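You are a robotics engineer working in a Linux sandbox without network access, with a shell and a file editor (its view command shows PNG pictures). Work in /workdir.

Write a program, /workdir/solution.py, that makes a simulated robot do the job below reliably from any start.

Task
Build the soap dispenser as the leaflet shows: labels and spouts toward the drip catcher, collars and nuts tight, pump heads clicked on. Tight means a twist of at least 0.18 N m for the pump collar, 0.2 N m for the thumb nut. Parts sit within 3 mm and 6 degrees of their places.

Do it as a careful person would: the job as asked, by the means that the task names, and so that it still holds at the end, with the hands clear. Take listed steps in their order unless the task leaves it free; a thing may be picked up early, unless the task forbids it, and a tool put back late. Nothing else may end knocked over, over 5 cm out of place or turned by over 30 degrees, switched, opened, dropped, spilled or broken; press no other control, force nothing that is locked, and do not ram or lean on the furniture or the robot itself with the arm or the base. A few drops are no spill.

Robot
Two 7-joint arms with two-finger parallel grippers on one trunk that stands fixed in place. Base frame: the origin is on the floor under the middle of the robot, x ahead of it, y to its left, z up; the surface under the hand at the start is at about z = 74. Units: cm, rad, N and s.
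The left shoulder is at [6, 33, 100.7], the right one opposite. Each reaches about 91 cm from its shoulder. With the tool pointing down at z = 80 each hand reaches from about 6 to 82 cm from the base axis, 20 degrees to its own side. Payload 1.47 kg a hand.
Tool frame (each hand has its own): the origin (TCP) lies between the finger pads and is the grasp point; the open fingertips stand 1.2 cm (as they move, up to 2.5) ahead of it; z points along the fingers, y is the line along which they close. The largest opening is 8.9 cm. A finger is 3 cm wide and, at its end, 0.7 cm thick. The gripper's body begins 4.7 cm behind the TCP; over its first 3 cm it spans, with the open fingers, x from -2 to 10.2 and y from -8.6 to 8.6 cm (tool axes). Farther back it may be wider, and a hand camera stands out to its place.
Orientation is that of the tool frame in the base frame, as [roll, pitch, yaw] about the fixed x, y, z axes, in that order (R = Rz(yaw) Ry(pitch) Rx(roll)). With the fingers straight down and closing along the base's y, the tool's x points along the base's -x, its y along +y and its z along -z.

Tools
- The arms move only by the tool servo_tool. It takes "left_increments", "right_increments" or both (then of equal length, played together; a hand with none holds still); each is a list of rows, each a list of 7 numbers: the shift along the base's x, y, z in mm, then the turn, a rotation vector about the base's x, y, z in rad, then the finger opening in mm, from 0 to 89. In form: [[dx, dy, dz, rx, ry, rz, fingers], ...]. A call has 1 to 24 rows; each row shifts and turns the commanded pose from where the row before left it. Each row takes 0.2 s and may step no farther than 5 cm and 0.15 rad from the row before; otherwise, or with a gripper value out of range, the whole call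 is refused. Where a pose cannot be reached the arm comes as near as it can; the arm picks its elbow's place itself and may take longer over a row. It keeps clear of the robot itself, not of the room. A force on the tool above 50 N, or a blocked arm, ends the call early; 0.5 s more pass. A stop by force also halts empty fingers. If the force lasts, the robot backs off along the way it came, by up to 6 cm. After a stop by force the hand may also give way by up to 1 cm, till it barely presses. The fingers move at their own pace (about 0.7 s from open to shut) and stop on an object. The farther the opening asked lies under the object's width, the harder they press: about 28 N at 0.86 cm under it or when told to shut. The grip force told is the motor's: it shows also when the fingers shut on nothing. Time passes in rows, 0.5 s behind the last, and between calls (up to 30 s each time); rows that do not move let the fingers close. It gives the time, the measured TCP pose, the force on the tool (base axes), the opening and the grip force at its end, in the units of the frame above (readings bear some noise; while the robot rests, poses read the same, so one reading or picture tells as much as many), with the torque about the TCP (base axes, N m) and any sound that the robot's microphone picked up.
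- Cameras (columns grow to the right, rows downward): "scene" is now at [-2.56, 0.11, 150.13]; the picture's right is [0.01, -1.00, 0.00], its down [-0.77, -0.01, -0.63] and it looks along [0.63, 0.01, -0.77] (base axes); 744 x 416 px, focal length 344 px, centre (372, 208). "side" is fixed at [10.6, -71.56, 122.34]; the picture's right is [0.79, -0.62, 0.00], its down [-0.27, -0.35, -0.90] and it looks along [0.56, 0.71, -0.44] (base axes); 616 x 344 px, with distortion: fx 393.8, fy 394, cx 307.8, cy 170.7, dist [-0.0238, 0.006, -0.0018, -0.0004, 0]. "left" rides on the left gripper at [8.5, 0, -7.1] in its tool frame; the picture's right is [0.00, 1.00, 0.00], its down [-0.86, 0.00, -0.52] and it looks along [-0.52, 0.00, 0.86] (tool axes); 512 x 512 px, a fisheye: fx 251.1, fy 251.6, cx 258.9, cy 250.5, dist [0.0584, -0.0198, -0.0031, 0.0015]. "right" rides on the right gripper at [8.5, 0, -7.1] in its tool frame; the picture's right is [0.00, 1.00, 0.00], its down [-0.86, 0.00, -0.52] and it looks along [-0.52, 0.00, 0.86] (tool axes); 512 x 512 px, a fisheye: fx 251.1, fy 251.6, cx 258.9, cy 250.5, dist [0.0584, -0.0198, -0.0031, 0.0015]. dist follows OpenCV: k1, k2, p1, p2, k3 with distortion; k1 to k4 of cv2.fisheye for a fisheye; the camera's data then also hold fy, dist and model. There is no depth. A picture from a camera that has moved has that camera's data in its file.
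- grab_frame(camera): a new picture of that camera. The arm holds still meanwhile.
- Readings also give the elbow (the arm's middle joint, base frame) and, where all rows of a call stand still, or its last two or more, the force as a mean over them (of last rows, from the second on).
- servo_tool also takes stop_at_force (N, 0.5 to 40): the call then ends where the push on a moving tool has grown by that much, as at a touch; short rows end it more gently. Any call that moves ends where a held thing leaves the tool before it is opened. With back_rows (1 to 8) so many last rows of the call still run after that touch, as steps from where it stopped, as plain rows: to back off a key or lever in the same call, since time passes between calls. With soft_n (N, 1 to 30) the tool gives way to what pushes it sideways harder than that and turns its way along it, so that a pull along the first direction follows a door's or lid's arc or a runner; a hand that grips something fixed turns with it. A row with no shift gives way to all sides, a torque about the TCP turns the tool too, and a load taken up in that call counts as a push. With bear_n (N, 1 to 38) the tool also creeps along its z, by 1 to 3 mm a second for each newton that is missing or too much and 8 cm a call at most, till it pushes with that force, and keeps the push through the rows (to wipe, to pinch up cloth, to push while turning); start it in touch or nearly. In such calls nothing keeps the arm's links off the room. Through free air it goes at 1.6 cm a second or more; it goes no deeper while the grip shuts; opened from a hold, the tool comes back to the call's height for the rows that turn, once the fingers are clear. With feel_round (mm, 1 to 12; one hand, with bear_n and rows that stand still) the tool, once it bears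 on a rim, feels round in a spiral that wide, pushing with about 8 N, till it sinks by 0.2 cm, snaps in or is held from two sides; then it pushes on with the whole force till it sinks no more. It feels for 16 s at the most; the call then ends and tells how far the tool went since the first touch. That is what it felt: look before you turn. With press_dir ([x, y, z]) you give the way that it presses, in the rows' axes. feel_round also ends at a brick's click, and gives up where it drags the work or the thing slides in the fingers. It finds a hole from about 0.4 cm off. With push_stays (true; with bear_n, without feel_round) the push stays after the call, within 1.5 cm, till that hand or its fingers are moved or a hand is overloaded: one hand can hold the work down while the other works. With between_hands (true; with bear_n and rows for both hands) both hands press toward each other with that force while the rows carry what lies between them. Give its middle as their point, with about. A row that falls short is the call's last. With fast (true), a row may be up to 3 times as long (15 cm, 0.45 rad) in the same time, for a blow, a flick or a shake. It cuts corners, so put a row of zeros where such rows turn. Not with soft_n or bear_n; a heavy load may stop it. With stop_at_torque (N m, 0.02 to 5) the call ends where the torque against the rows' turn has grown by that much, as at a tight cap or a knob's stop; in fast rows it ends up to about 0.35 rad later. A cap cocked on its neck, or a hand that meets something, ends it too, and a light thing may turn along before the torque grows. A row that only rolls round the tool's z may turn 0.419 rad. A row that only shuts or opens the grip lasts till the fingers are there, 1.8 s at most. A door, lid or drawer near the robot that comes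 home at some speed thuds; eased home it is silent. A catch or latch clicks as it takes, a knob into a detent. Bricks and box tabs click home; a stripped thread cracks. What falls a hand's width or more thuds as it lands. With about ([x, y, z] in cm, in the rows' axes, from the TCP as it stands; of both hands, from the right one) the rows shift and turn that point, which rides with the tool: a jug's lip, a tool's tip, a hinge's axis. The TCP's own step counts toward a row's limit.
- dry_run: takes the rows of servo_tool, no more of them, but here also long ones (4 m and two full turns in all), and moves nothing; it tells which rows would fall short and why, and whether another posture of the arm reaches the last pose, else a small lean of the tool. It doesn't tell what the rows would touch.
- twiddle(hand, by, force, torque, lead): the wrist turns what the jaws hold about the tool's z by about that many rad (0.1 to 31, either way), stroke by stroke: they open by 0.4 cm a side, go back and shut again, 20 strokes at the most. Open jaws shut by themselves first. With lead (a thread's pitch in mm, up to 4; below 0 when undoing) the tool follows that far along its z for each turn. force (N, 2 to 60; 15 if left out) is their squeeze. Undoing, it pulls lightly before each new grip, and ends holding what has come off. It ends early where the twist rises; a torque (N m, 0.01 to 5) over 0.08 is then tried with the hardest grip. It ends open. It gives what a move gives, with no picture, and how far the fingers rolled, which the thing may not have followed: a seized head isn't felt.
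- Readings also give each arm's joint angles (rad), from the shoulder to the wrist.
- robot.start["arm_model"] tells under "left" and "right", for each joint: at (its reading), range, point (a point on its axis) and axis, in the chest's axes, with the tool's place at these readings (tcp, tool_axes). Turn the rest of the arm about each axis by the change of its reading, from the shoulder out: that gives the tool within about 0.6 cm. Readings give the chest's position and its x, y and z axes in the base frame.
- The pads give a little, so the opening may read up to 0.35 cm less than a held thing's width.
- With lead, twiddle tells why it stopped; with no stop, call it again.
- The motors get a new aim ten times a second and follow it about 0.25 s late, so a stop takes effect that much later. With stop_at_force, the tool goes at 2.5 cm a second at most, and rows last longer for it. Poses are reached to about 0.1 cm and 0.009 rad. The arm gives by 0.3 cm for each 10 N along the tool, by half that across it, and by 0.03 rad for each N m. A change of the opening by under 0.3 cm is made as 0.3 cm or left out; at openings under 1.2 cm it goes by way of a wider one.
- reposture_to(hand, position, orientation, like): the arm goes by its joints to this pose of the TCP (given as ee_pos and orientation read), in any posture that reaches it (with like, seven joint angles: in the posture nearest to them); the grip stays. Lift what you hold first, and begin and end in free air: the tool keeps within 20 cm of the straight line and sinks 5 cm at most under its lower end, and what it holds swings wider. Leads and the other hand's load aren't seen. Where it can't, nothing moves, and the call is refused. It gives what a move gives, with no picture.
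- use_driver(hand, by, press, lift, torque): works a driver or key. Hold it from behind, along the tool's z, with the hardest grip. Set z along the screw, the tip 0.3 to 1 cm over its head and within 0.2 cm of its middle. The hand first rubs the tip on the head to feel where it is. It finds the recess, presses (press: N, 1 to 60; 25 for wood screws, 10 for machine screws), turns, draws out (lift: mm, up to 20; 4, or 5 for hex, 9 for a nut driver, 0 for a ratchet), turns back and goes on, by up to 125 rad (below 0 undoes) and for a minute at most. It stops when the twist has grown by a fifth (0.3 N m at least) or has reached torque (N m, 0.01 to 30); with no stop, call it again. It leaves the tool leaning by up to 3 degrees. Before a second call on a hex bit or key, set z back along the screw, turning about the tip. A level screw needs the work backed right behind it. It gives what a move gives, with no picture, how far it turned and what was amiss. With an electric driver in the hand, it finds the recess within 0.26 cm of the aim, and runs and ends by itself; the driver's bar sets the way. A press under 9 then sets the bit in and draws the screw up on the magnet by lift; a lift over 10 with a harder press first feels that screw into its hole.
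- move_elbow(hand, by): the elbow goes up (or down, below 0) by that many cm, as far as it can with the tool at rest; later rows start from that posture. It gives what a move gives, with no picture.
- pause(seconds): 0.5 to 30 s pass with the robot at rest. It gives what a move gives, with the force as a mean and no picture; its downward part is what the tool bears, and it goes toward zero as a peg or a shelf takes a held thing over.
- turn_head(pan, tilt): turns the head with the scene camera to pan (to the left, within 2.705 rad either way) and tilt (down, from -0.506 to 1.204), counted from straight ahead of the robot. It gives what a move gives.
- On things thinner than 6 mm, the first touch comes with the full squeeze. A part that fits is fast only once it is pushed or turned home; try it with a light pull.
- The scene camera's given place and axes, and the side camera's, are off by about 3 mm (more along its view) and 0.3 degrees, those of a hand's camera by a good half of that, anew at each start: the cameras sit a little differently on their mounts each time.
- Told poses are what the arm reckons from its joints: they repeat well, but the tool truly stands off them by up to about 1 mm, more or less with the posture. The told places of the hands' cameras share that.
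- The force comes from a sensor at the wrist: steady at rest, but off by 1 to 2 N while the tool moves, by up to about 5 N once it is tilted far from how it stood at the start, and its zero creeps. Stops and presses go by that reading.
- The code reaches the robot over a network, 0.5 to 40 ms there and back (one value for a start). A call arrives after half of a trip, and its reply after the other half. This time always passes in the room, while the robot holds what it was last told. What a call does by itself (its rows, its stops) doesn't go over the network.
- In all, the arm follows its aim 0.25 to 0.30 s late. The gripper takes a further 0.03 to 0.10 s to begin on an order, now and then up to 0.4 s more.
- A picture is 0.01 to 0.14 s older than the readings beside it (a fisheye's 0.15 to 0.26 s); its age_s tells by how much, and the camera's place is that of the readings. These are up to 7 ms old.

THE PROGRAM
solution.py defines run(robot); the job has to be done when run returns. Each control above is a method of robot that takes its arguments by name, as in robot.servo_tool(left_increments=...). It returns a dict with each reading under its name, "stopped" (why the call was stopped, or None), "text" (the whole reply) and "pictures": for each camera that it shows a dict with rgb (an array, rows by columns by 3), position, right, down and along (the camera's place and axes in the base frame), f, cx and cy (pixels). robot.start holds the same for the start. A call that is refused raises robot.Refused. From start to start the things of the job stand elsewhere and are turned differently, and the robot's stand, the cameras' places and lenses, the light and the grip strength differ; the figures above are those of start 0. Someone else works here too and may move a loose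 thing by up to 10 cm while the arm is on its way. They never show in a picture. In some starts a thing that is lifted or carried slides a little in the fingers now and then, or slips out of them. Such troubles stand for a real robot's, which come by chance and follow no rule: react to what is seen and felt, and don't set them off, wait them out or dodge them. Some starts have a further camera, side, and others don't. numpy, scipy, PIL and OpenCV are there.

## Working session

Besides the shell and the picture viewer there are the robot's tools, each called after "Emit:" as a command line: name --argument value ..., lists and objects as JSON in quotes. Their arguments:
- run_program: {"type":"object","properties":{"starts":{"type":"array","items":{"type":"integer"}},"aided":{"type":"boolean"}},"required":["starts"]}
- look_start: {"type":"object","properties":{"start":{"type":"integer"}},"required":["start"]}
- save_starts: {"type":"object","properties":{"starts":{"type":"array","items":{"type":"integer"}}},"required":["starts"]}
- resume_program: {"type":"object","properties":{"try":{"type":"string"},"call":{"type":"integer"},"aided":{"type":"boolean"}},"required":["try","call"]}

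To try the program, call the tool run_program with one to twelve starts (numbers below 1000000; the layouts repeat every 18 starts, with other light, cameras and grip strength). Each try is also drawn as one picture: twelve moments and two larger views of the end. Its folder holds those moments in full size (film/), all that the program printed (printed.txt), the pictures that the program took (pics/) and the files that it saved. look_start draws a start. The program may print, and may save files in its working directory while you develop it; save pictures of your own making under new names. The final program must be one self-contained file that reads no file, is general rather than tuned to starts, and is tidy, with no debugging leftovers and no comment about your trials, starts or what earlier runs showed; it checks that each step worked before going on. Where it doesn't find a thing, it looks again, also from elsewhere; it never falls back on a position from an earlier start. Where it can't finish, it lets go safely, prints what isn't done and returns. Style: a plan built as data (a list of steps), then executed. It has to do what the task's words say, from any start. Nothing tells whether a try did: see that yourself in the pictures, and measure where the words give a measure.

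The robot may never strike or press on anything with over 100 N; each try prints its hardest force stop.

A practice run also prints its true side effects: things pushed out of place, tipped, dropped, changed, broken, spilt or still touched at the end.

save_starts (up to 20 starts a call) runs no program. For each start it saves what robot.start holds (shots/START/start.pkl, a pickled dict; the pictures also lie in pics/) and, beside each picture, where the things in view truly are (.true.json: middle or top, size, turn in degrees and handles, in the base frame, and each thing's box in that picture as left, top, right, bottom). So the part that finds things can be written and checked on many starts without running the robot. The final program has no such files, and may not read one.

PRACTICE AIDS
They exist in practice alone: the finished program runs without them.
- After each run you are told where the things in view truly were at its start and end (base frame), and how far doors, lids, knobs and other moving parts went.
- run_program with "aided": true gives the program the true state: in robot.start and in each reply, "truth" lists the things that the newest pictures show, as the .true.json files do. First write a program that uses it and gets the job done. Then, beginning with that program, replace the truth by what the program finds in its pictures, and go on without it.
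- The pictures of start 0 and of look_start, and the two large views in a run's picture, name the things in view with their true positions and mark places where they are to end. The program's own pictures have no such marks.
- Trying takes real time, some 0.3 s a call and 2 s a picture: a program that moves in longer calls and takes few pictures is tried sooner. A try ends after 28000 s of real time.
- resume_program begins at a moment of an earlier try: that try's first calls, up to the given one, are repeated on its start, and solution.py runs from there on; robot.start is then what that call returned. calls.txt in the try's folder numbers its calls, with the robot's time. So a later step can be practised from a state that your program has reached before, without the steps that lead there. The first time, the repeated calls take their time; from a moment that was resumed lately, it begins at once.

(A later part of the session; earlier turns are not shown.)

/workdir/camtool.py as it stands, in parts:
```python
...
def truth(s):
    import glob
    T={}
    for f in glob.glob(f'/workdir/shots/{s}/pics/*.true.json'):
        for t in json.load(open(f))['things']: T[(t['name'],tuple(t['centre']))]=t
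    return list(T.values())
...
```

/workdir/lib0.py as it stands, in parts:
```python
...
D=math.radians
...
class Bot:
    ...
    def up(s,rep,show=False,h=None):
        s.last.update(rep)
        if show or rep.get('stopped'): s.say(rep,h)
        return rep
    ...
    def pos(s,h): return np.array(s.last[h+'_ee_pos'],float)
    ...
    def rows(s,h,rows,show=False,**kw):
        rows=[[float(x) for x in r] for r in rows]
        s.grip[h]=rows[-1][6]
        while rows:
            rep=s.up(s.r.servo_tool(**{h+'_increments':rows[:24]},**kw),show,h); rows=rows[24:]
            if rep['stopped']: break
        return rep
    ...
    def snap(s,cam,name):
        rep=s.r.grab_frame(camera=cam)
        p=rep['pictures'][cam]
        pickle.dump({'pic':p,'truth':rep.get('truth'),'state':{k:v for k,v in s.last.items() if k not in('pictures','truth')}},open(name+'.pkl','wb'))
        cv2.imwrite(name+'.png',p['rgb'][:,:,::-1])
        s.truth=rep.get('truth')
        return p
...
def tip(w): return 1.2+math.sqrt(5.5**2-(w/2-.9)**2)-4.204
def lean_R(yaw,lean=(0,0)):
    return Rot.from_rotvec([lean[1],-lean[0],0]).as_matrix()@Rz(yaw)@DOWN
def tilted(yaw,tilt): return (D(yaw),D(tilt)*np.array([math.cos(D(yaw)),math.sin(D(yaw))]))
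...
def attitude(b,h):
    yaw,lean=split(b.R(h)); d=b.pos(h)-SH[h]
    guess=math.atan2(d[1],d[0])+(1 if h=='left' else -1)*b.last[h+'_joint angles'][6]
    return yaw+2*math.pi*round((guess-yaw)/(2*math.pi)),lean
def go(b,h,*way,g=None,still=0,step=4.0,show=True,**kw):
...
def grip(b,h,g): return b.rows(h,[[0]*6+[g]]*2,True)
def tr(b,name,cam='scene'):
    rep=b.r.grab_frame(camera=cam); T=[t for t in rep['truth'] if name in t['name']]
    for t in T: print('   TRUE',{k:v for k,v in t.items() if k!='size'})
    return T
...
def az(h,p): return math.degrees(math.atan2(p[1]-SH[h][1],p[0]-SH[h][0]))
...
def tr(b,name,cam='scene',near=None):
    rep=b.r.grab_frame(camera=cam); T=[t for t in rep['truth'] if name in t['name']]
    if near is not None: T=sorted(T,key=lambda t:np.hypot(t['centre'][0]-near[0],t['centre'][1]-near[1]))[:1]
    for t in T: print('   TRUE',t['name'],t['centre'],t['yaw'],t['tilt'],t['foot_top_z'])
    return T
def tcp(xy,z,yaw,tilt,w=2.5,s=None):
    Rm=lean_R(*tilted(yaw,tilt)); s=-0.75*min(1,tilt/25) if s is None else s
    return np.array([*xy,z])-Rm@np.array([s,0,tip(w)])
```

```bash
cd /workdir; cat camtool.py edgefit.py m_base.py m2.py mont.py pr.sh; ls runs* tries* 2>/dev/null | head -30
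```

```text
import numpy as np, cv2, pickle, json, math
class Cam:
    def __init__(s,p):
        s.rgb=p['rgb']; s.p=np.array(p['position'],float)
        M=np.array([p['right'],p['down'],p['along']],float); u,_,vt=np.linalg.svd(M); s.M=u@vt
        s.f=p['f']; s.fy=p.get('fy',p['f']); s.cx=p['cx']; s.cy=p['cy']; s.model=p.get('model'); s.dist=p.get('dist')
    def proj(s,P):
        q=(np.asarray(P,float)-s.p)@s.M.T
        x,y,z=q[...,0],q[...,1],q[...,2]
        if s.model=='fisheye':
            r=np.hypot(x,y)+1e-12; t=np.arctan2(r,z); k=s.dist; t2=t*t
            d=t*(1+t2*(k[0]+t2*(k[1]+t2*(k[2]+t2*k[3]))))/r
            a,b=x*d,y*d
        else:
            a,b=x/z,y/z
            if s.dist is not None:
                k1,k2,p1,p2,k3=s.dist; r2=a*a+b*b; g=1+r2*(k1+r2*(k2+r2*k3))
                a,b=a*g+2*p1*a*b+p2*(r2+2*a*a), b*g+p1*(r2+2*b*b)+2*p2*a*b
        return np.stack([s.f*a+s.cx,s.fy*b+s.cy],-1)
    def ray(s,uv):
        uv=np.asarray(uv,float); a=(uv[...,0]-s.cx)/s.f; b=(uv[...,1]-s.cy)/s.fy
        if s.model=='fisheye':
            d=np.hypot(a,b)+1e-12; t=d.copy(); k=s.dist
            for _ in range(12):
                t2=t*t; t=d/(1+t2*(k[0]+t2*(k[1]+t2*(k[2]+t2*k[3]))))
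            q=np.stack([np.sin(t)*a/d,np.sin(t)*b/d,np.cos(t)],-1)
        else:
            q=np.stack([a,b,np.ones_like(a)],-1); q/=np.linalg.norm(q,axis=-1,keepdims=True)
        return q@s.M
    def hit(s,uv,z):
        d=s.ray(uv); return s.p+d*((z-s.p[2])/d[...,2])[...,None]
def load(f):
    d=pickle.load(open(f,'rb')); return Cam(d['pic'])
def start(s):
    d=pickle.load(open(f'/workdir/shots/{s}/start.pkl','rb')); return d,{k:Cam(p) for k,p in d['pictures'].items()}
def truth(s):
    import glob
    T={}
    for f in glob.glob(f'/workdir/shots/{s}/pics/*.true.json'):
        for t in json.load(open(f))['things']: T[(t['name'],tuple(t['centre']))]=t
    return list(T.values())
def plane(cam,o,ex,ey,w,h,res,grid=1):
    """view of the plane o+ a*ex + b*ey ; a to the right, b up"""
    a=(np.arange(int(w/res))+.5)*res-w/2; b=h/2-(np.arange(int(h/res))+.5)*res
    P=np.array(o,float)+a[None,:,None]*np.array(ex,float)+b[:,None,None]*np.array(ey,float)
    uv=cam.proj(P).astype(np.float32)
    im=cv2.remap(np.ascontiguousarray(cam.rgb[:,:,::-1]),uv[...,0],uv[...,1],cv2.INTER_CUBIC)
    if grid:
        for i in np.arange(-int(w/2/grid),int(w/2/grid)+1)*grid:
            for j in np.arange(-int(h/2/grid),int(h/2/grid)+1)*grid:
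                x,y=int((i+w/2)/res),int((h/2-j)/res)
                cv2.circle(im,(x,y),2 if i%5==0 and j%5==0 else 1,(0,0,255) if i%5==0 and j%5==0 else (255,255,0),-1)
    return im
def tri(cams,uvs):
    A=np.zeros((3,3));b=np.zeros(3)
    for c,uv in zip(cams,uvs):
        d=c.ray(np.array(uv,float)); N=np.eye(3)-np.outer(d,d); A+=N; b+=N@c.p
    P=np.linalg.solve(A,b); return P,[np.round(c.proj(P)-uv,2) for c,uv in zip(cams,uvs)]
from camtool import *
from scipy.spatial.transform import Rotation as Rot
from scipy.optimize import least_squares
import copy
def seg(a,b,n,pol=0,trim=0.12):
    "points a..b ; the left side (seen from above) is brighter when pol=+1"
    a,b=np.array(a,float),np.array(b,float); t=np.linspace(trim,1-trim,n)[:,None]
    T=(b-a)/np.linalg.norm(b-a)
    return np.hstack([a+t*(b-a),np.tile(T,(n,1)),np.full((n,1),pol)])
def rect(cx,cy,hx,hy,z,pol,step=0.5,trim=0.35):
    c=[(cx-hx,cy-hy,z),(cx+hx,cy-hy,z),(cx+hx,cy+hy,z),(cx-hx,cy+hy,z)]
    out=[]
    for i in range(4):
        L=2*(hx if i%2==0 else hy); out.append(seg(c[i],c[(i+1)%4],max(3,int(round(L,0)/step)) if step<3 else int(step),pol,trim/L))
    return np.vstack(out)
def circ(c,r,n,pol=0,a0=0,a1=2*np.pi):
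    a=a0+(np.arange(n)+.5)*(a1-a0)/n
    return np.column_stack([c[0]+r*np.cos(a),c[1]+r*np.sin(a),np.full(n,c[2]),-np.sin(a),np.cos(a),np.zeros(n),np.full(n,pol)])
def cyl(c,r,z0,z1,eye,n,pol=0):
    d=np.array(eye[:2])-c[:2]; L=np.linalg.norm(d); a=math.atan2(d[1],d[0]); b=math.acos(min(1,r/L))
    p=[np.array([c[0]+r*math.cos(a+s*b),c[1]+r*math.sin(a+s*b)]) for s in(1,-1)]
    return np.vstack([seg([*p[0],z0],[*p[0],z1],n,pol),seg([*p[1],z1],[*p[1],z0],n,pol)])
FING=np.array([[0,420],[55,395],[85,365],[135,285],[160,285],[175,335],[150,385],[130,408],[390,408],[370,385],[345,335],[358,285],[384,285],[432,365],[465,395],[512,420],[512,512],[0,512]])
MASK=np.zeros((512,512),np.uint8); cv2.circle(MASK,(259,250),285,1,-1); cv2.fillPoly(MASK,[FING],0)
MASK=cv2.erode(MASK,np.ones((7,7),np.uint8),borderValue=0)
def search(cam,E,K,mask=MASK,gain=None):
    uv=cam.proj(E[:,:3]); t=cam.proj(E[:,:3]+0.01*E[:,3:6])-uv; t/=np.linalg.norm(t,axis=1,keepdims=True)+1e-12
    n=np.column_stack([t[:,1],-t[:,0]])
    s=np.arange(-K-1,K+1.01,0.25)
    if not hasattr(cam,'fl'): cam.fl=cam.rgb.astype(np.float32)
    prof=0
    for k in(-1,0,1):
        q=(uv[:,None]+s[None,:,None]*n[:,None]+k*t[:,None]).astype(np.float32)
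        prof=prof+cv2.remap(cam.fl,q[...,0],q[...,1],cv2.INTER_CUBIC)/3
    g=(prof[:,4:]-prof[:,:-4]); s=s[2:-2]
    pol=E[:,6:7]
    m=np.where(pol==0,np.sqrt((g**2).mean(2)),np.maximum(0,pol*g.mean(2)))
    pk=(m[:,1:-1]>=m[:,:-2])&(m[:,1:-1]>=m[:,2:])
    sc=m[:,1:-1]*pk*np.exp(-.5*(s[1:-1]/K)**2)
    i=sc.argmax(1)+1; r=np.arange(len(i))
    a,b,c=m[r,i-1],m[r,i],m[r,i+1]
    off=s[i]+0.25*np.clip(0.5*(a-c)/(a-2*b+c-1e-9),-1,1)
    h,w=cam.rgb.shape[:2]
    ok=(uv[:,0]>3)&(uv[:,0]<w-4)&(uv[:,1]>3)&(uv[:,1]<h-4)&(sc.max(1)>4)
    if mask is not None: ok&=mask[np.clip(uv[:,1].astype(int),0,h-1),np.clip(uv[:,0].astype(int),0,w-1)]>0
    return uv+off[:,None]*n,n,ok*np.minimum(1,b/15)
def shifted(cam,e):
    c=copy.copy(cam); c.p=cam.p+cam.M.T@e[:3]; c.M=Rot.from_rotvec(e[3:6]).as_matrix()@cam.M; return c
def draw(cam,E,sc=3,found=None,box=None):
    uv=cam.proj(E[:,:3])
    if box is None:
        lo=np.clip(uv.min(0)-12,0,500).astype(int); hi=np.clip(uv.max(0)+12,0,[cam.rgb.shape[1],cam.rgb.shape[0]]).astype(int)
    else: lo,hi=np.array(box[:2]),np.array(box[2:])
    im=cv2.resize(np.ascontiguousarray(cam.rgb[lo[1]:hi[1],lo[0]:hi[0],::-1]),None,fx=sc,fy=sc,interpolation=cv2.INTER_CUBIC)
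    for p in uv: cv2.circle(im,tuple(((p-lo+.5)*sc*16-8).astype(int)),16,(0,0,255),-1,cv2.LINE_AA,4)
    return im
def tile(ims,cols,out):
    h=max(i.shape[0] for i in ims); w=max(i.shape[1] for i in ims)
    W=np.zeros(((len(ims)+cols-1)//cols*h,cols*w,3),np.uint8)
    for k,i in enumerate(ims): W[k//cols*h:k//cols*h+i.shape[0],k%cols*w:k%cols*w+i.shape[1]]=i
    cv2.imwrite(out,W)
def fit(model,P,views,Ks,cal=None,free=None,jit=0.03,fitcal=False,mask=MASK):
    "model(P,cam)->E ; views: [(hand,cam)]"
    keys=free or list(P); cal=cal or {'left':np.zeros(6),'right':np.zeros(6)}
    x=np.r_[[P[k] for k in keys],cal['left'],cal['right'],np.zeros(3*len(views))]; x0=x.copy(); nk=len(keys)
    def un(x):
        Q=dict(P); Q.update(zip(keys,x[:nk])); cs=[]
        for i,(h,c) in enumerate(views):
            e=x[nk:nk+6] if h=='left' else x[nk+6:nk+12]
            c=shifted(c,e); c.p=c.p+x[nk+12+3*i:nk+15+3*i]; cs.append(c)
        return Q,cs
    sig=np.r_[np.full(nk,5.),np.tile([.2,.2,.2,.004,.004,.004],2)*(1 if fitcal else 1e-3),np.full(3*len(views),jit)]
    for K in Ks:
        Q,cs=un(x); F=[search(c,model(Q,c),K,mask) for c in cs]
        def res(x):
            Q,cs=un(x)
            return np.concatenate([((c.proj(model(Q,c)[:,:3])-f[0])*f[1]).sum(1) for c,f in zip(cs,F)])
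        w0=np.concatenate([f[2] for f in F])
        r=res(x); J=np.column_stack([(res(x+1e-5*e)-r)/1e-5 for e in np.eye(len(x))]); dx=np.zeros(len(x))
        for it in range(10):
            w=w0/(1+((r+J@dx)/max(0.35,K/5))**2)**2*0.3
            dx=np.linalg.solve((J.T*w)@J+np.diag(1/sig**2),-(J.T*w)@r-(x-x0)/sig**2)
        x=x+dx
    r=res(x); print('med res',np.median(np.abs(r[w0>0])).round(3),'n',(w0>0).sum())
    Q,cs=un(x)
    return Q,cs,{'left':x[nk:nk+6],'right':x[nk+6:nk+12]},x[nk+12:].reshape(-1,3)
def place(E,x,y,yaw,z=0):
    R=Rot.from_rotvec([0,0,yaw]).as_matrix(); return np.hstack([E[:,:3]@R.T+[x,y,z],E[:,3:6]@R.T,E[:,6:]])
from edgefit import *
np.set_printoptions(precision=3,suppress=True)
r='runs/003_start0/'
views=[('right',load(r+f'r{i}.pkl')) for i in range(11)]+[('left',load(r+f'{i}.pkl')) for i in ('l0','l1','l4','o0','o1')]
def model(P,c):
    E=[rect(0,k*P['pitch'],P['ph'],P['phy'],P['pz'],-1,8) for k in(-1,0,1)]
    E.append(seg([P['cx']-P['chx'],-9.5,P['cz']],[P['cx']-P['chx'],9.5,P['cz']],20,1,0))
    E.append(seg([P['cx']+P['chx'],9.5,P['cz']],[P['cx']+P['chx'],-9.5,P['cz']],20,1,0))
    E.append(rect(P['cx'],0,P['chx'],P['chy'],P['cz'],-1,14))
    E.append(rect(P['cx'],0,P['cox'],P['coy'],P['cz'],1,14))
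    E=place(np.vstack(E),P['x'],P['y'],P['yaw'])
    return E
P=dict(x=69.9,y=0,yaw=0,pitch=7,ph=2.8,phy=2.8,pz=77.3,cx=-6.3,chx=2.1,chy=10.1,cz=75.8,cox=2.5,coy=10.5)
P,cs,cal,jit=fit(model,P,views,[8,6,4,3,2,2],fitcal=True)
print({k:round(float(v),3) for k,v in P.items()},cal,jit)
pickle.dump(cal,open('cal3.pkl','wb'))
tile([draw(c,model(P,c),2.4) for c in [cs[i] for i in (0,1,4,6,7,8)]],3,'v/a.png')
# side views of the posts
W=[]
for i,y in ((2,-12.5),(3,-12.5),(4,-12.5),(5,-12.5),(7,-12.5),(8,-12.5),(7,12.5),(12,12.5),(15,12.5)):
    c=cs[i]; o=np.array([P['x'],P['y']+y,84.]); d=o-c.p; d[2]=0; d/=np.linalg.norm(d)
    W.append(plane(c,o,[d[1],-d[0],0],[0,0,1],4,9,0.02,1))
cv2.imwrite('v/b.png',np.hstack(W))
from edgefit import *
np.set_printoptions(precision=3,suppress=True)
cal=pickle.load(open('cal3.pkl','rb'))
def L(n,run='003'):
    c=load(f'runs/{run}_start0/{n}.pkl'); h='left' if n[0] in 'lbco' and run=='003' else 'right'
    return shifted(c,cal[h])
def side(c,o,w,h,res=0.02):
    o=np.array(o,float); d=o-c.p; d[2]=0; d/=np.linalg.norm(d)
    return plane(c,o,[d[1],-d[0],0],[0,0,1],w,h,res,1)
if __name__=='__main__':
  W=[side(L('rack_a','002'),[73,-33.7,84],4,12),side(L('rack_a','002'),[76.1,-29.1,84],4,12),side(L('r2'),[76.1,-29.1,84],4,12),side(L('leaf_b3','002'),[80.2,10.4,84],8,12),side(L('l1'),[71.3,22.7,84],8,12),side(L('r4'),[47.8,-1.3,84],8,12)]
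  a=np.hstack(W)
  def face(c,x,y,yaw):
    n=np.array([math.sin(math.radians(yaw)),-math.cos(math.radians(yaw)),0])
    return plane(c,np.array([x,y,79])+2.7*n,[-n[1],n[0],0],[0,0,1],8,12,0.02,1)
  W=[face(L('r10'),47.8,-1.3,4),face(L('r9'),80.2,10.4,24),face(L('r7'),71.3,22.7,49),plane(L('o0'),[71.3,22.7,85],[0,-1,0],[1,0,0],12,12,0.02,1)]
  cv2.imwrite('v/a.png',np.vstack([a,np.hstack(W)]))
import sys,cv2,numpy as np
# usage: mont.py out cols scale rot files...
out,cols,sc,rot=sys.argv[1],int(sys.argv[2]),float(sys.argv[3]),int(sys.argv[4])
ims=[]
for f in sys.argv[5:]:
    crop=None
    if '@' in f: f,c=f.split('@'); crop=[int(x) for x in c.split(',')]
    im=cv2.imread(f)
    if crop: im=im[crop[1]:crop[3],crop[0]:crop[2]]
    if rot: im=im[::-1,::-1]
    im=cv2.resize(im,None,fx=sc,fy=sc,interpolation=cv2.INTER_CUBIC if sc>=1 else cv2.INTER_AREA)
    cv2.putText(im,f.split('/')[-1][:-4],(3,12),0,0.45,(0,255,255),1)
    ims.append(im)
h=max(i.shape[0] for i in ims); w=max(i.shape[1] for i in ims)
rows=(len(ims)+cols-1)//cols
W=np.zeros((rows*h,cols*w,3),np.uint8)
for k,i in enumerate(ims): W[k//cols*h:k//cols*h+i.shape[0],k%cols*w:k%cols*w+i.shape[1]]=i
cv2.imwrite(out,W)
#!/bin/bash
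# compact print of the newest (or given) run
d=${1:-$(ls -d runs/* | tail -1)}
sed -e 's/[a-z]* joints allow a turn about the tool.s z of/roll/' -e 's/| orientation: /o/; s/| ee_pos: /p/; s/| ft_force: /F/; s/| mean force: /Fm/; s/| torque: /T/; s/| grip_width: /w /; s/| grip_force: /g /; s/| joint angles: /q/; s/, /,/g; s/clock: //' $d/printed.txt
runs:
002_start0
003_start0
004_start0
005_start0
006_start0
007_start0
```

View /workdir/start0/pics/000_scene.png

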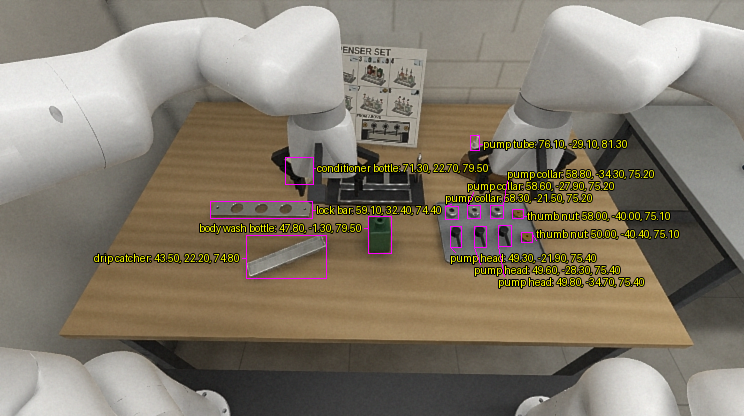

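```bash
cd /workdir; cat runs/007_start0/printed.txt | cut -c1-260; ls runs/007_start0 runs/006_start0; tail -5 runs/006_start0/calls.txt | cut -c1-200; cat tab.py
```

```text
188.2 r p 58.77,-34.36,77.14 yaw -0.2 lean -0.2,0 F 0,-0.2,0.1 T 0.03,0,-0.01 w 3.19 g 27.4 
margin [70.    -7.    93.751] 0.9
192.0 r p 69.96,-6.98,93.75 yaw 22.2 lean 0,0.2 F 0.1,0,0.1 T 0,0.02,-0.01 w 3.19 g 28.0 
   TRUE pump collar [70.0, -6.9, 91.9] 114.0 0 [91.0, 92.7]
195.2 r p 70.02,-7,88.4 yaw 22.2 lean 0.1,0.1 F -0.1,0.3,0.6 T -0.06,-0.03,0 w 3.19 g 28.2 stopped in row 2 (right hand): force
   TRUE pump collar [70.0, -6.9, 86.5] 114.0 0 [85.6, 87.4]
212.2 r p 70.03,-7,88.28 yaw -29.7 lean 0.1,-0.1 F -0.2,-0.2,0.1 T 0.03,-0.02,0 w 4.84 g 0.1 fingers rolled: 3.002 | strokes: 3
   TRUE pump collar [70.0, -7.0, 86.4] -57.0 0 [85.5, 87.2]
260.7 r p 70.02,-7.03,87.81 yaw 2.2 lean 0.5,-0.2 F 0.1,0.2,0.1 T -0.03,0.01,0 w 4.84 g 0.0 fingers rolled: 9.739 | strokes: 6 | stopped: the twist at the wrist rose to the torque asked for
   TRUE pump collar [70.0, -7.0, 85.9] 95.0 0 [85.0, 86.7]
262.3 r p 69.95,-7.05,92.71 yaw 2.2 lean 7.3,3 F 0.4,0,-2.6 T 0,0.06,0 w 0.81 g 28.3 
268.5 r p 58.4,-27.84,77.29 yaw -0.2 lean 8.9,0.2 F 0.2,-0.3,0.3 T 0.05,0.03,0 w 3.19 g 27.8 
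272.3 r p 69.98,-0.12,93.88 yaw 27.2 lean 8.1,4.2 F 0.2,0,0.2 T 0.01,0.04,0 w 3.19 g 28.3 
   TRUE pump collar [70.1, 0.0, 91.9] 119.0 0 [91.0, 92.7]
275.4 r p 69.95,-0.04,88.9 yaw 27.2 lean 8,4.1 F -0.6,-0.8,0.8 T 0.01,0.06,0.01 w 3.19 g 27.9 stopped in row 2 (right hand): force
   TRUE pump collar [70.1, 0.1, 86.9] 119.0 0 [86.0, 87.7]
   TRUE pump collar [70.0, 0.0, 86.5] 118.0 0 [85.6, 87.3]
margin [69.928 -0.037 88.35 ] 0.51
280.2 r p 69.91,-0.11,88.34 yaw 27.1 lean 2.4,0.9 F 0.2,0.1,0.2 T -0.01,0.02,0 w 4.53 g 0.0 
297.3 r p 69.6,-0.09,88.4 yaw -24.8 lean 2.6,1.2 F 0.1,0,0 T 0,0.02,0 w 4.84 g 0.0 fingers rolled: 3.002 | strokes: 3
   TRUE pump collar [70.0, 0.0, 86.4] -54.0 0 [85.5, 87.2]
346.2 r p 69.49,-0.14,88.91 yaw 8.2 lean 3.3,1.4 F 0.1,0,0.1 T -0.01,0.01,-0.01 w 4.87 g 0.1 fingers rolled: 9.721 | strokes: 6 | stopped: the twist at the wrist rose to the torque asked for
   TRUE pump collar [70.1, 0.1, 85.9] 101.0 0 [85.0, 86.7]
347.8 r p 69.46,-0.15,93.92 yaw 8.5 lean 7.2,3.5 F 0.4,-0.1,0.4 T 0.02,0.07,0 w 4.5 g 0.1 
353.8 r p 58.08,-21.48,77.45 yaw -0.2 lean 18.2,0.2 F 0.7,-0.3,0.5 T 0.03,0.13,0.01 w 3.19 g 27.9 
357.6 r p 69.71,6.84,94.07 yaw 31.9 lean 15.4,9.5 F 0.2,-0.2,0.5 T 0.02,0.04,0.01 w 3.19 g 28.2 
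   TRUE pump collar [69.9, 7.0, 91.9] 123.0 0 [91.1, 92.8]
360.7 r p 69.75,6.84,88.66 yaw 31.8 lean 15.3,9.6 F 0.9,-0.3,1.5 T 0.08,0.12,0.01 w 3.19 g 27.8 stopped in row 2 (right hand): force
   TRUE pump collar [70.0, 7.0, 86.5] 123.0 0 [85.6, 87.4]
   TRUE pump collar [70.0, 7.0, 86.5] 123.0 0 [85.6, 87.3]
370.5 l p 69.96,6.99,88.33 yaw -21.9 lean 0.1,0 F 0.1,0.3,0 T -0.04,0.01,0.01 w 4.53 g 0.1 
387.2 l p 70.03,7.04,88.24 yaw -73.8 lean -0,-0.1 F -0.3,0.3,0.2 T -0.04,-0.06,0 w 4.87 g 0.1 fingers rolled: 3.002 | strokes: 3
   TRUE pump collar [70.0, 7.0, 86.4] -48.0 0 [85.5, 87.2]
435.5 l p 70.02,7,87.72 yaw -45.0 lean 0.3,0.3 F -0.1,0.2,-0.4 T -0.04,-0.01,0 w 4.93 g 0.1 fingers rolled: 9.826 | strokes: 6 | stopped: the twist at the wrist rose to the torque asked for
   TRUE pump collar [70.0, 7.0, 85.9] 105.0 0 [85.0, 86.7]
437.1 l p 69.99,7.06,92.73 yaw -45.0 lean 7.5,-2.9 F 0.2,0.4,0.1 T -0.07,0.02,0 w 4.53 g 0.1 
runs/006_start0:
body118.pkl
body118.png
calls.txt
cond74.pkl
cond74.png
film
film.png
pics
printed.txt
sham102.pkl
sham102.png
solution.py
tube0a.pkl
tube0a.png
tube0b.pkl
tube0b.png
tube0c.pkl
tube0c.png
tube0d.pkl
tube0d.png
tube0e.pkl
tube0e.png
tube1a.pkl
tube1a.png
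tube1b.pkl
tube1b.png
tube1c.pkl
tube1c.png
tube1d.pkl
tube1d.png
tube1e.pkl
tube1e.png
tube2a.pkl
tube2a.png
tube2b.pkl
tube2b.png
tube2c.pkl
tube2c.png
tube2d.pkl
tube2d.png
tube2e.pkl
tube2e.png

runs/007_start0:
calls.txt
col0a.pkl
col0a.png
col0b.pkl
col0b.png
col0c.pkl
col0c.png
col0d.pkl
col0d.png
col0f.pkl
col0f.png
col0g.pkl
col0g.png
col1a.pkl
col1a.png
col1b.pkl
col1b.png
col1c.pkl
col1c.png
col1d.pkl
col1d.png
col1e.pkl
col1e.png
col1f.pkl
col1f.png
col1g.pkl
col1g.png
col2a.pkl
col2a.png
col2b.pkl
col2b.png
col2c.pkl
col2c.png
col2d.pkl
col2d.png
col2e.pkl
col2e.png
col2f.pkl
col2f.png
col2g.pkl
col2g.png
film
film.png
pics
printed.txt
solution.py
108 178.6 s grab_frame
109 180.2 s servo_tool
110 181.8 s servo_tool
111 181.8 s grab_frame
112 181.8 s grab_frame
import json,glob,pickle,sys
import numpy as np
for s in range(18):
    T={}
    for f in glob.glob(f'shots/{s}/pics/*.true.json'):
        for t in json.load(open(f))['things']:
            T[(t['name'],tuple(t['centre']))]=t
    d=pickle.load(open(f'shots/{s}/start.pkl','rb'))
    print('==',s,'L',d['left_ee_pos'],'R',d['right_ee_pos'],'chest',d['chest position'],'head',d['head pan, tilt'],list(d['pictures']), 'f',d['pictures']['scene']['f'],d['pictures']['left']['f'], d['pictures']['left']['rgb'].shape)
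    print('  ',' | '.join(f"{k[0].replace(' bottle','').replace('pump ','')} {k[1][0]:.0f},{k[1][1]:.0f},{k[1][2]:.1f} y{t['yaw']:.0f}" for k,t in sorted(T.items())))
```

```bash
cd /workdir; python3 tab.py | cut -c1-900; python3 -c "
from camtool import *
for t in truth(0): print(t)"
```

```text
== 0 L [38.39, 7.8, 106.56] R [39.64, -23.87, 106.26] chest [0.01, -0.0, 100.71] head [0.014, 0.883] ['scene', 'right', 'left', 'side'] f 343.9 251.1 (512, 512, 3)
   body wash 48,-1,79.5 y4 | conditioner 71,23,79.5 y49 | drip catcher 44,22,74.8 y-63 | lock bar 59,32,74.4 y-90 | collar 58,-22,75.2 y92 | collar 59,-28,75.2 y92 | collar 59,-34,75.2 y92 | head 49,-22,75.4 y-88 | head 50,-28,75.4 y-88 | head 50,-35,75.4 y-88 | tube 70,-38,81.3 y56 | tube 73,-34,81.3 y56 | tube 76,-29,81.3 y56 | shampoo 80,10,79.5 y24 | thumb nut 50,-40,75.1 y92 | thumb nut 58,-40,75.1 y92
== 1 L [39.03, 3.55, 107.89] R [42.51, -47.94, 106.07] chest [0.02, -0.0, 100.69] head [-0.155, 0.93] ['scene', 'right', 'left', 'side'] f 280.1 251.1 (512, 512, 3)
   body wash 64,32,79.5 y-16 | conditioner 47,16,79.5 y42 | drip catcher 35,-4,74.8 y124 | lock bar 77,-3,74.4 y-104 | collar 52,-49,75.2 y64 | collar 55,-44,75.2 y64 | collar 57,-38,75.2 y64 | head 44,-45,75.4 y-116 | head 46,-40,75.4 y-116 | head 49,-34,75.4 y-116 | tube 72,-45,81.3 y82 | tube 73,-40,81.3 y82 | tube 73,-34,81.3 y82 | shampoo 69,18,79.5 y-87 | thumb nut 41,-50,75.1 y64 | thumb nut 48,-54,75.1 y64
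== 2 L [44.89, 11.22, 99.3] R [40.38, -22.59, 108.24] chest [-0.01, 0.0, 100.69] head [-0.054, 0.881] ['scene', 'right', 'left', 'side'] f 289.2 251.1 (512, 512, 3)
   body wash 42,26,79.5 y-58 | conditioner 75,4,79.5 y68 | drip catcher 44,4,74.8 y-79 | lock bar 58,30,74.4 y-59 | collar 55,-36,75.2 y79 | collar 56,-30,75.2 y79 | collar 57,-23,75.2 y79 | head 46,-34,75.4 y-101 | head 47,-28,75.4 y-101 | head 48,-22,75.4 y-101 | tube 69,-32,81.3 y76 | tube 70,-27,81.3 y76 | tube 72,-21,81.3 y76 | shampoo 78,28,79.5 y-18 | thumb nut 45,-40,75.1 y79 | thumb nut 53,-41,75.1 y79
== 3 L [37.09, 12.44, 108.75] R [57.76, -31.08, 101.59] chest [-0.02, 0.02, 100.7] head [0.152, 0.887] ['scene', 'right', 'left', 'side'] f 266.9 251.1 (512, 512, 3)
   body wash 75,2,79.5 y-134 | conditioner 67,26,79.5 y152 | drip catcher 36,18,74.8 y82 | lock bar 58,38,74.4 y-87 | collar 58,-29,75.2 y88 | collar 58,-22,75.2 y88 | collar 58,-16,75.2 y88 | head 49,-29,75.4 y-92 | head 49,-22,75.4 y-92 | head 49,-16,75.4 y-92 | tube 69,-16,81.3 y96 | tube 69,-21,81.3 y96 | tube 70,-27,81.3 y96 | shampoo 82,29,79.5 y29 | thumb nut 49,-34,75.1 y88 | thumb nut 57,-35,75.1 y88
== 4 L [45.58, 8.1, 104.51] R [46.31, -35.21, 100.49] chest [0.0, 0.02, 100.7] head [0.068, 0.901] ['scene', 'right', 'left', 'side'] f 257.2 251.1 (512, 512, 3)
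   body wash 75,-16,79.5 y21 | conditioner 30,17,79.5 y78 | drip catcher 37,2,74.8 y107 | lock bar 50,41,74.4 y59 | collar 58,-46,75.2 y74 | collar 59,-39,75.2 y74 | collar 61,-33,75.2 y74 | head 49,-43,75.4 y-106 | head 51,-37,75.4 y-106 | head 52,-31,75.4 y-106 | tube 73,-43,81.3 y84 | tube 74,-38,81.3 y84 | tube 74,-32,81.3 y84 | shampoo 90,16,79.5 y51 | thumb nut 47,-48,75.1 y74 | thumb nut 55,-51,75.1 y74
== 5 L [36.71, 13.68, 108.23] R [36.56, -13.97, 108.66] chest [0.01, -0.0, 100.68] head [0.272, 0.916] ['scene', 'right', 'left', 'side'] f 294.4 251.1 (512, 512, 3)
   body wash 36,44,79.5 y-150 | conditioner 85,35,79.5 y160 | drip catcher 47,29,74.8 y106 | lock bar 63,42,74.4 y-107 | collar 57,-14,75.2 y93 | collar 58,-20,75.2 y93 | collar 58,-27,75.2 y93 | head 48,-14,75.4 y-87 | head 49,-21,75.4 y-87 | head 49,-27,75.4 y-87 | tube 74,-19,81.3 y78 | tube 75,-14,81.3 y78 | tube 76,-8,81.3 y78 | shampoo 77,22,79.5 y-131 | thumb nut 49,-33,75.1 y93 | thumb nut 57,-33,75.1 y93
== 6 L [39.02, 2.88, 109.01] R [43.45, -41.32, 103.41] chest [0.0, 0.0, 100.7] head [-0.204, 0.918] ['scene', 'right', 'left', 'side'] f 283.1 251.1 (512, 512, 3)
   body wash 49,24,79.5 y-44 | conditioner 72,20,79.5 y126 | drip catcher 36,0,74.8 y-68 | lock bar 49,-5,74.4 y-87 | collar 50,-34,75.2 y119 | collar 53,-39,75.2 y119 | collar 56,-45,75.2 y119 | head 42,-38,75.4 y-61 | head 46,-44,75.4 y-61 | head 49,-49,75.4 y-61 | tube 71,-42,81.3 y67 | tube 73,-37,81.3 y67 | tube 75,-32,81.3 y67 | shampoo 90,11,79.5 y34 | thumb nut 52,-54,75.1 y119 | thumb nut 58,-50,75.1 y119
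== 7 L [44.89, 11.64, 102.83] R [40.2, -22.9, 109.87] chest [-0.0, 0.0, 100.68] head [-0.094, 0.909] ['scene', 'right', 'left', 'side'] f 295.1 251.1 (512, 512, 3)
   body wash 47,8,79.5 y-71 | conditioner 72,18,79.5 y-28 | drip catcher 40,24,74.8 y8 | lock bar 64,26,74.4 y-88 | collar 61,-30,75.2 y94 | collar 62,-36,75.2 y94 | collar 62,-42,75.2 y94 | head 52,-30,75.4 y-86 | head 53,-37,75.4 y-86 | head 53,-43,75.4 y-86 | tube 81,-29,81.3 y86 | tube 81,-24,81.3 y86 | tube 81,-18,81.3 y86 | shampoo 75,31,79.5 y83 | thumb nut 54,-49,75.1 y94 | thumb nut 61,-48,75.1 y94
== 8 L [43.52, 15.97, 103.11] R [43.35, -16.33, 105.86] chest [0.0, -0.01, 100.71] head [0.11, 0.873] ['scene', 'right', 'left', 'side'] f 318.5 251.1 (512, 512, 3)
   body wash 77,4,79.5 y80 | conditioner 75,16,79.5 y29 | drip catcher 41,10,74.8 y-97 | lock bar 60,51,74.4 y-103 | collar 61,-25,75.2 y87 | collar 62,-18,75.2 y87 | collar 62,-12,75.2 y87 | head 52,-24,75.4 y-93 | head 53,-18,75.4 y-93 | head 53,-11,75.4 y-93 | tube 74,-23,81.3 y78 | tube 76,-17,81.3 y78 | tube 77,-12,81.3 y78 | shampoo 74,40,79.5 y143 | thumb nut 52,-30,75.1 y87 | thumb nut 60,-30,75.1 y87
== 9 L [44.97, 10.91, 99.36] R [39.68, -23.82, 110.24] chest [0.0, -0.01, 100.7] head [-0.026, 0.892] ['scene', 'right', 'left', 'side'] f 319.7 251.1 (512, 512, 3)
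   body wash 52,41,79.5 y2 | conditioner 79,37,79.5 y43 | drip catcher 44,11,74.8 y-166 | lock bar 62,36,74.4 y-92 | collar 62,-38,75.2 y86 | collar 62,-31,75.2 y86 | collar 63,-25,75.2 y86 | head 53,-37,75.4 y-94 | head 53,-30,75.4 y-94 | head 54,-24,75.4 y-94 | tube 73,-30,81.3 y83 | tube 74,-25,81.3 y83 | tube 74,-20,81.3 y83 | shampoo 74,23,79.5 y-11 | thumb nut 52,-43,75.1 y86 | thumb nut 60,-43,75.1 y86
== 10 L [37.56, 10.99, 107.15] R [43.72, -24.14, 104.23] chest [0.0, -0.01, 100.68] head [0.009, 0.888] ['scene', 'right', 'left', 'side'] f 289.4 251.1 (512, 512, 3)
   body wash 79,36,79.5 y-134 | conditioner 38,25,79.5 y170 | drip catcher 52,39,74.8 y-89 | lock bar 64,40,74.4 y-94 | collar 55,-17,75.2 y107 | collar 56,-23,75.2 y107 | collar 58,-29,75.2 y107 | head 46,-20,75.4 y-73 | head 48,-26,75.4 y-73 | head 50,-32,75.4 y-73 | tube 72,-30,81.3 y76 | tube 74,-24,81.3 y76 | tube 75,-19,81.3 y76 | shampoo 84,47,79.5 y139 | thumb nut 52,-38,75.1 y107 | thumb nut 59,-35,75.1 y107
== 11 L [35.83, 15.99, 108.75] R [41.3, -21.08, 103.51] chest [-0.01, 0.0, 100.69] head [0.225, 0.86] ['scene', 'right', 'left', 'side'] f 262.4 251.1 (512, 512, 3)
   body wash 48,8,79.5 y154 | conditioner 84,38,79.5 y60 | drip catcher 53,41,74.8 y40 | lock bar 65,58,74.4 y173 | collar 61,-16,75.2 y99 | collar 62,-23,75.2 y99 | collar 63,-29,75.2 y99 | head 52,-18,75.4 y-81 | head 53,-24,75.4 y-81 | head 54,-30,75.4 y-81 | tube 74,-17,81.3 y105 | tube 75,-22,81.3 y105 | tube 77,-28,81.3 y105 | shampoo 76,24,79.5 y-144 | thumb nut 55,-36,75.1 y99 | thumb nut 63,-35,75.1 y99
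== 12 L [42.99, 17.15, 102.97] R [42.51, -18.29, 107.18] chest [-0.02, 0.01, 100.7] head [0.115, 0.876] ['scene', 'right', 'left', 'side'] f 342.2 251.1 (512, 512, 3)
   body wash 79,-3,79.5 y-99 | conditioner 75,29,79.5 y118 | drip catcher 50,2,74.8 y101 | lock bar 63,39,74.4 y98 | collar 55,-31,75.2 y89 | collar 55,-25,75.2 y89 | collar 55,-18,75.2 y89 | head 46,-31,75.4 y-91 | head 46,-25,75.4 y-91 | head 46,-18,75.4 y-91 | tube 74,-36,81.3 y55 | tube 77,-32,81.3 y55 | tube 80,-27,81.3 y55 | shampoo 77,41,79.5 y-136 | thumb nut 46,-37,75.1 y89 | thumb nut 54,-37,75.1 y89
== 13 L [45.05, 10.49, 100.57] R [40.81, -21.79, 109.98] chest [0.01, -0.01, 100.73] head [0.045, 0.892] ['scene', 'right', 'left', 'side'] f 339.5 251.1 (512, 512, 3)
   body wash 72,26,79.5 y-100 | conditioner 77,36,79.5 y-85 | drip catcher 45,23,74.8 y-180 | lock bar 64,36,74.4 y-92 | collar 61,-36,75.2 y80 | collar 62,-29,75.2 y80 | collar 63,-23,75.2 y80 | head 52,-34,75.4 y-100 | head 53,-28,75.4 y-100 | head 54,-22,75.4 y-100 | tube 78,-25,81.3 y86 | tube 78,-19,81.3 y86 | tube 78,-14,81.3 y86 | shampoo 46,36,79.5 y32 | thumb nut 51,-40,75.1 y80 | thumb nut 59,-41,75.1 y80
== 14 L [38.45, 7.62, 110.22] R [41.92, -33.06, 105.21] chest [-0.01, 0.01, 100.7] head [-0.059, 0.948] ['scene', 'right', 'left', 'side'] f 256.1 251.1 (512, 512, 3)
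   body wash 48,-8,79.5 y73 | conditioner 82,36,79.5 y97 | drip catcher 36,21,74.8 y179 | lock bar 44,38,74.4 y18 | collar 53,-23,75.2 y105 | collar 54,-29,75.2 y105 | collar 56,-35,75.2 y105 | head 44,-25,75.4 y-75 | head 46,-31,75.4 y-75 | head 47,-37,75.4 y-75 | tube 68,-39,81.3 y73 | tube 69,-34,81.3 y73 | tube 71,-29,81.3 y73 | shampoo 85,28,79.5 y107 | thumb nut 49,-43,75.1 y105 | thumb nut 56,-41,75.1 y105
== 15 L [38.19, 8.65, 106.06] R [39.25, -24.54, 104.32] chest [-0.01, -0.02, 100.69] head [-0.119, 0.873] ['scene', 'right', 'left', 'side'] f 289.8 251.1 (512, 512, 3)
   body wash 73,23,79.5 y-126 | conditioner 78,-6,79.5 y124 | drip catcher 75,41,74.8 y138 | lock bar 48,21,74.4 y-103 | collar 61,-21,75.2 y98 | collar 62,-28,75.2 y98 | collar 63,-34,75.2 y98 | head 52,-23,75.4 y-82 | head 53,-29,75.4 y-82 | head 54,-35,75.4 y-82 | tube 73,-36,81.3 y89 | tube 73,-31,81.3 y89 | tube 74,-25,81.3 y89 | shampoo 78,12,79.5 y31 | thumb nut 54,-41,75.1 y98 | thumb nut 62,-40,75.1 y98
== 16 L [45.25, 9.6, 103.19] R [38.18, -26.12, 106.19] chest [-0.0, 0.01, 100.7] head [0.173, 0.895] ['scene', 'right', 'left', 'side'] f 293.9 251.1 (512, 512, 3)
   body wash 37,18,79.5 y-130 | conditioner 44,8,79.5 y-82 | drip catcher 56,50,74.8 y-167 | lock bar 78,22,74.4 y-95 | collar 60,-34,75.2 y89 | collar 60,-28,75.2 y89 | collar 61,-22,75.2 y89 | head 52,-34,75.4 y-91 | head 52,-28,75.4 y-91 | head 52,-22,75.4 y-91 | tube 74,-22,81.3 y105 | tube 76,-27,81.3 y105 | tube 77,-32,81.3 y105 | shampoo 74,44,79.5 y-98 | thumb nut 51,-40,75.1 y89 | thumb nut 59,-40,75.1 y89
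== 17 L [43.83, 14.72, 105.59] R [41.42, -20.56, 103.45] chest [-0.01, 0.01, 100.7] head [-0.056, 0.887] ['scene', 'right', 'left', 'side'] f 249.4 251.1 (512, 512, 3)
   body wash 87,26,79.5 y-125 | conditioner 79,12,79.5 y54 | drip catcher 46,8,74.8 y98 | lock bar 66,31,74.4 y-72 | collar 54,-21,75.2 y95 | collar 54,-27,75.2 y95 | collar 55,-33,75.2 y95 | head 45,-21,75.4 y-85 | head 46,-28,75.4 y-85 | head 46,-34,75.4 y-85 | tube 67,-41,81.3 y88 | tube 68,-36,81.3 y88 | tube 68,-30,81.3 y88 | shampoo 53,41,79.5 y148 | thumb nut 47,-40,75.1 y95 | thumb nut 55,-39,75.1 y95
{'name': 'shampoo bottle', 'centre': [80.2, 10.4, 79.5], 'size': [5.4, 5.4, 11.0], 'yaw': 24.0, 'tilt': 0, 'foot_top_z': [74.0, 85.0], 'box': [255, 334, 287, 384]}
{'name': 'pump tube', 'centre': [76.1, -29.1, 81.3], 'size': [2.4, 2.4, 13.5], 'yaw': 56.0, 'tilt': 0, 'foot_top_z': [74.6, 88.1], 'box': [90, 335, 114, 368]}
{'name': 'conditioner bottle', 'centre': [71.3, 22.7, 79.5], 'size': [5.4, 5.4, 11.0], 'yaw': 49.0, 'tilt': 0, 'foot_top_z': [74.0, 85.0], 'box': [307, 305, 352, 361]}
{'name': 'pump tube', 'centre': [73.0, -33.7, 81.3], 'size': [2.4, 2.4, 13.5], 'yaw': 56.0, 'tilt': 0, 'foot_top_z': [74.6, 88.1], 'box': [67, 323, 95, 362]}
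{'name': 'body wash bottle', 'centre': [47.8, -1.3, 79.5], 'size': [5.4, 5.4, 11.0], 'yaw': 4.0, 'tilt': 0, 'foot_top_z': [74.0, 85.0], 'box': [175, 206, 224, 263]}
{'name': 'pump tube', 'centre': [69.9, -38.2, 81.3], 'size': [2.4, 2.4, 13.5], 'yaw': 56.0, 'tilt': 0, 'foot_top_z': [74.6, 88.1], 'box': [47, 313, 77, 351]}
{'name': 'lock bar', 'centre': [59.1, 32.4, 74.4], 'size': [28.0, 5.0, 0.9], 'yaw': -90.0, 'tilt': 0, 'foot_top_z': [74.0, 74.9], 'box': [311, 261, 435, 286]}
{'name': 'drip catcher', 'centre': [43.5, 22.2, 74.8], 'size': [20.0, 4.0, 1.6], 'yaw': -63.0, 'tilt': 0, 'foot_top_z': [74.0, 75.6], 'box': [287, 162, 403, 236]}
{'name': 'pump collar', 'centre': [58.3, -21.5, 75.2], 'size': [3.2, 3.2, 1.7], 'yaw': 92.0, 'tilt': 0, 'foot_top_z': [74.4, 76.1], 'box': [109, 263, 126, 281]}
{'name': 'pump head', 'centre': [49.3, -21.9, 75.4], 'size': [2.4, 6.4, 2.1], 'yaw': -88.0, 'tilt': 0, 'foot_top_z': [74.4, 76.5], 'box': [95, 219, 115, 250]}
{'name': 'pump collar', 'centre': [58.6, -27.9, 75.2], 'size': [3.2, 3.2, 1.7], 'yaw': 92.0, 'tilt': 0, 'foot_top_z': [74.4, 76.1], 'box': [86, 264, 102, 281]}
{'name': 'pump head', 'centre': [49.6, -28.3, 75.4], 'size': [2.4, 6.4, 2.1], 'yaw': -88.0, 'tilt': 0, 'foot_top_z': [74.4, 76.5], 'box': [69, 221, 90, 252]}
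{'name': 'pump collar', 'centre': [58.8, -34.3, 75.2], 'size': [3.2, 3.2, 1.7], 'yaw': 92.0, 'tilt': 0, 'foot_top_z': [74.4, 76.1], 'box': [65, 264, 81, 280]}
{'name': 'pump head', 'centre': [49.8, -34.7, 75.4], 'size': [2.4, 6.4, 2.1], 'yaw': -88.0, 'tilt': 0, 'foot_top_z': [74.4, 76.5], 'box': [48, 223, 68, 253]}
{'name': 'thumb nut', 'centre': [58.0, -40.0, 75.1], 'size': [2.5, 2.5, 1.4], 'yaw': 92.0, 'tilt': 0, 'foot_top_z': [74.4, 75.8], 'box': [49, 262, 60, 274]}
{'name': 'thumb nut', 'centre': [50.0, -40.4, 75.1], 'size': [2.5, 2.5, 1.4], 'yaw': 92.0, 'tilt': 0, 'foot_top_z': [74.4, 75.8], 'box': [36, 232, 47, 245]}
```

```bash
cd /workdir; cat > exp.py <<'EOF'
def run(robot):
    b=Bot(robot); L,R='left','right'; q=dict(show=False)
    def tw(h,**k):
        rep=b.up(robot.twiddle(hand=h,**k),True,h); b.grip[h]=b.last[h+'_grip_width']*10; return rep
    for k,(xy,y,t) in enumerate([((58.8,-34.3),-7,0),((58.6,-27.9),0,9),((58.3,-21.5),7,18)]):
        y0=0; y1=az(R,(70,y)); zz=74.7+0.9*math.sin(D(t))
        p=tcp(xy,zz,y0,t,3.2)
        go(b,R,([*b.pos(R)[:2]-[3,0],95],),([*p[:2],95],tilted(y0,t)),(p+[0,0,4],),(p,),g=45,still=3,**q)
        b.rows(R,[[0]*6+[0]]*2)
        p=tcp((70,y),zz,y1,t,3.2)+[0,0,86.2-74.4]
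        go(b,R,(b.pos(R)+[0,0,17],),(p+[0,0,4.8],tilted(y1,t)),still=3,**q)
        go(b,R,(p+[0,0,-1.5],),stop_at_force=5,**q)
        h=R
        if k:
            go(b,R,g=45,still=3,**q); go(b,R,(b.pos(R)+[0,0,5],),still=3,**q)
            if k==2: go(b,R,([45,-40,100],tilted(0,20)),**q); h=L
            a=az(h,(70,y)); t=5 if k==1 else 0
            p=np.array([70,y,85.6+0.9])-lean_R(*tilted(a,t))@[0,0,tip(3.2)-0.6]
            go(b,h,(p+[0,0,4],tilted(a,t+4)),(p,tilted(a,t)),g=45,still=2)
        tw(h,by=25,lead=3,torque=0.25); tr(b,'collar',h,(70,y))
        go(b,h,(b.pos(h)+[0,0,5],(attitude(b,h)[0],tilted(az(h,(70,y)),8)[1])),still=3,**q)
    go(b,L,([59,32,92],tilted(-90,0)),g=70,still=3); b.snap(L,'bar0')
    for k,(off,t) in enumerate([(10,0),(3.5,0),(10,25),(3.5,12)]):
        T=tr(b,'lock bar',L)[0]; c=np.array(T['centre'][:2]); yaw=T['yaw']; yaw=yaw if math.sin(D(yaw))<0 else yaw-180
        u=np.array([math.cos(D(yaw)),math.sin(D(yaw))])
        p=tcp(c-off*u,74.1,yaw,t,5.0)
        go(b,L,(p+[0,0,5],tilted(yaw,t)),g=62,**q); go(b,L,(p+[0,0,1],),**q);go(b,L,(p,),stop_at_force=6); grip(b,L,0)
        go(b,L,(p+[0,0,5],),still=4); tr(b,'lock bar',L); b.snap(L,f'bar{k+1}')
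        if k==3: break
        go(b,L,(p,),stop_at_force=6); go(b,L,g=62,still=3,**q); go(b,L,(p+[0,0,12],),**q)
    p=tcp((70,off),84.55+0.1,-90,t,5.0)
    go(b,L,([*b.pos(L)[:2],p[2]+6.6],),(p+[0,0,6.6],tilted(-90,t)),still=3); tr(b,'lock bar',L); b.snap(L,'bar5'); b.snap('scene','bar5s')
    go(b,L,(p+[0,0,-0.5],),stop_at_force=6); tr(b,'lock bar',L); b.snap(L,'bar6')
    go(b,L,g=62,still=3,**q); go(b,L,(p+[0,0,6],),still=3); tr(b,'lock bar',L); b.snap(L,'bar7')
EOF
cat lib0.py exp.py > solution.py
```

```text
(no output)
```

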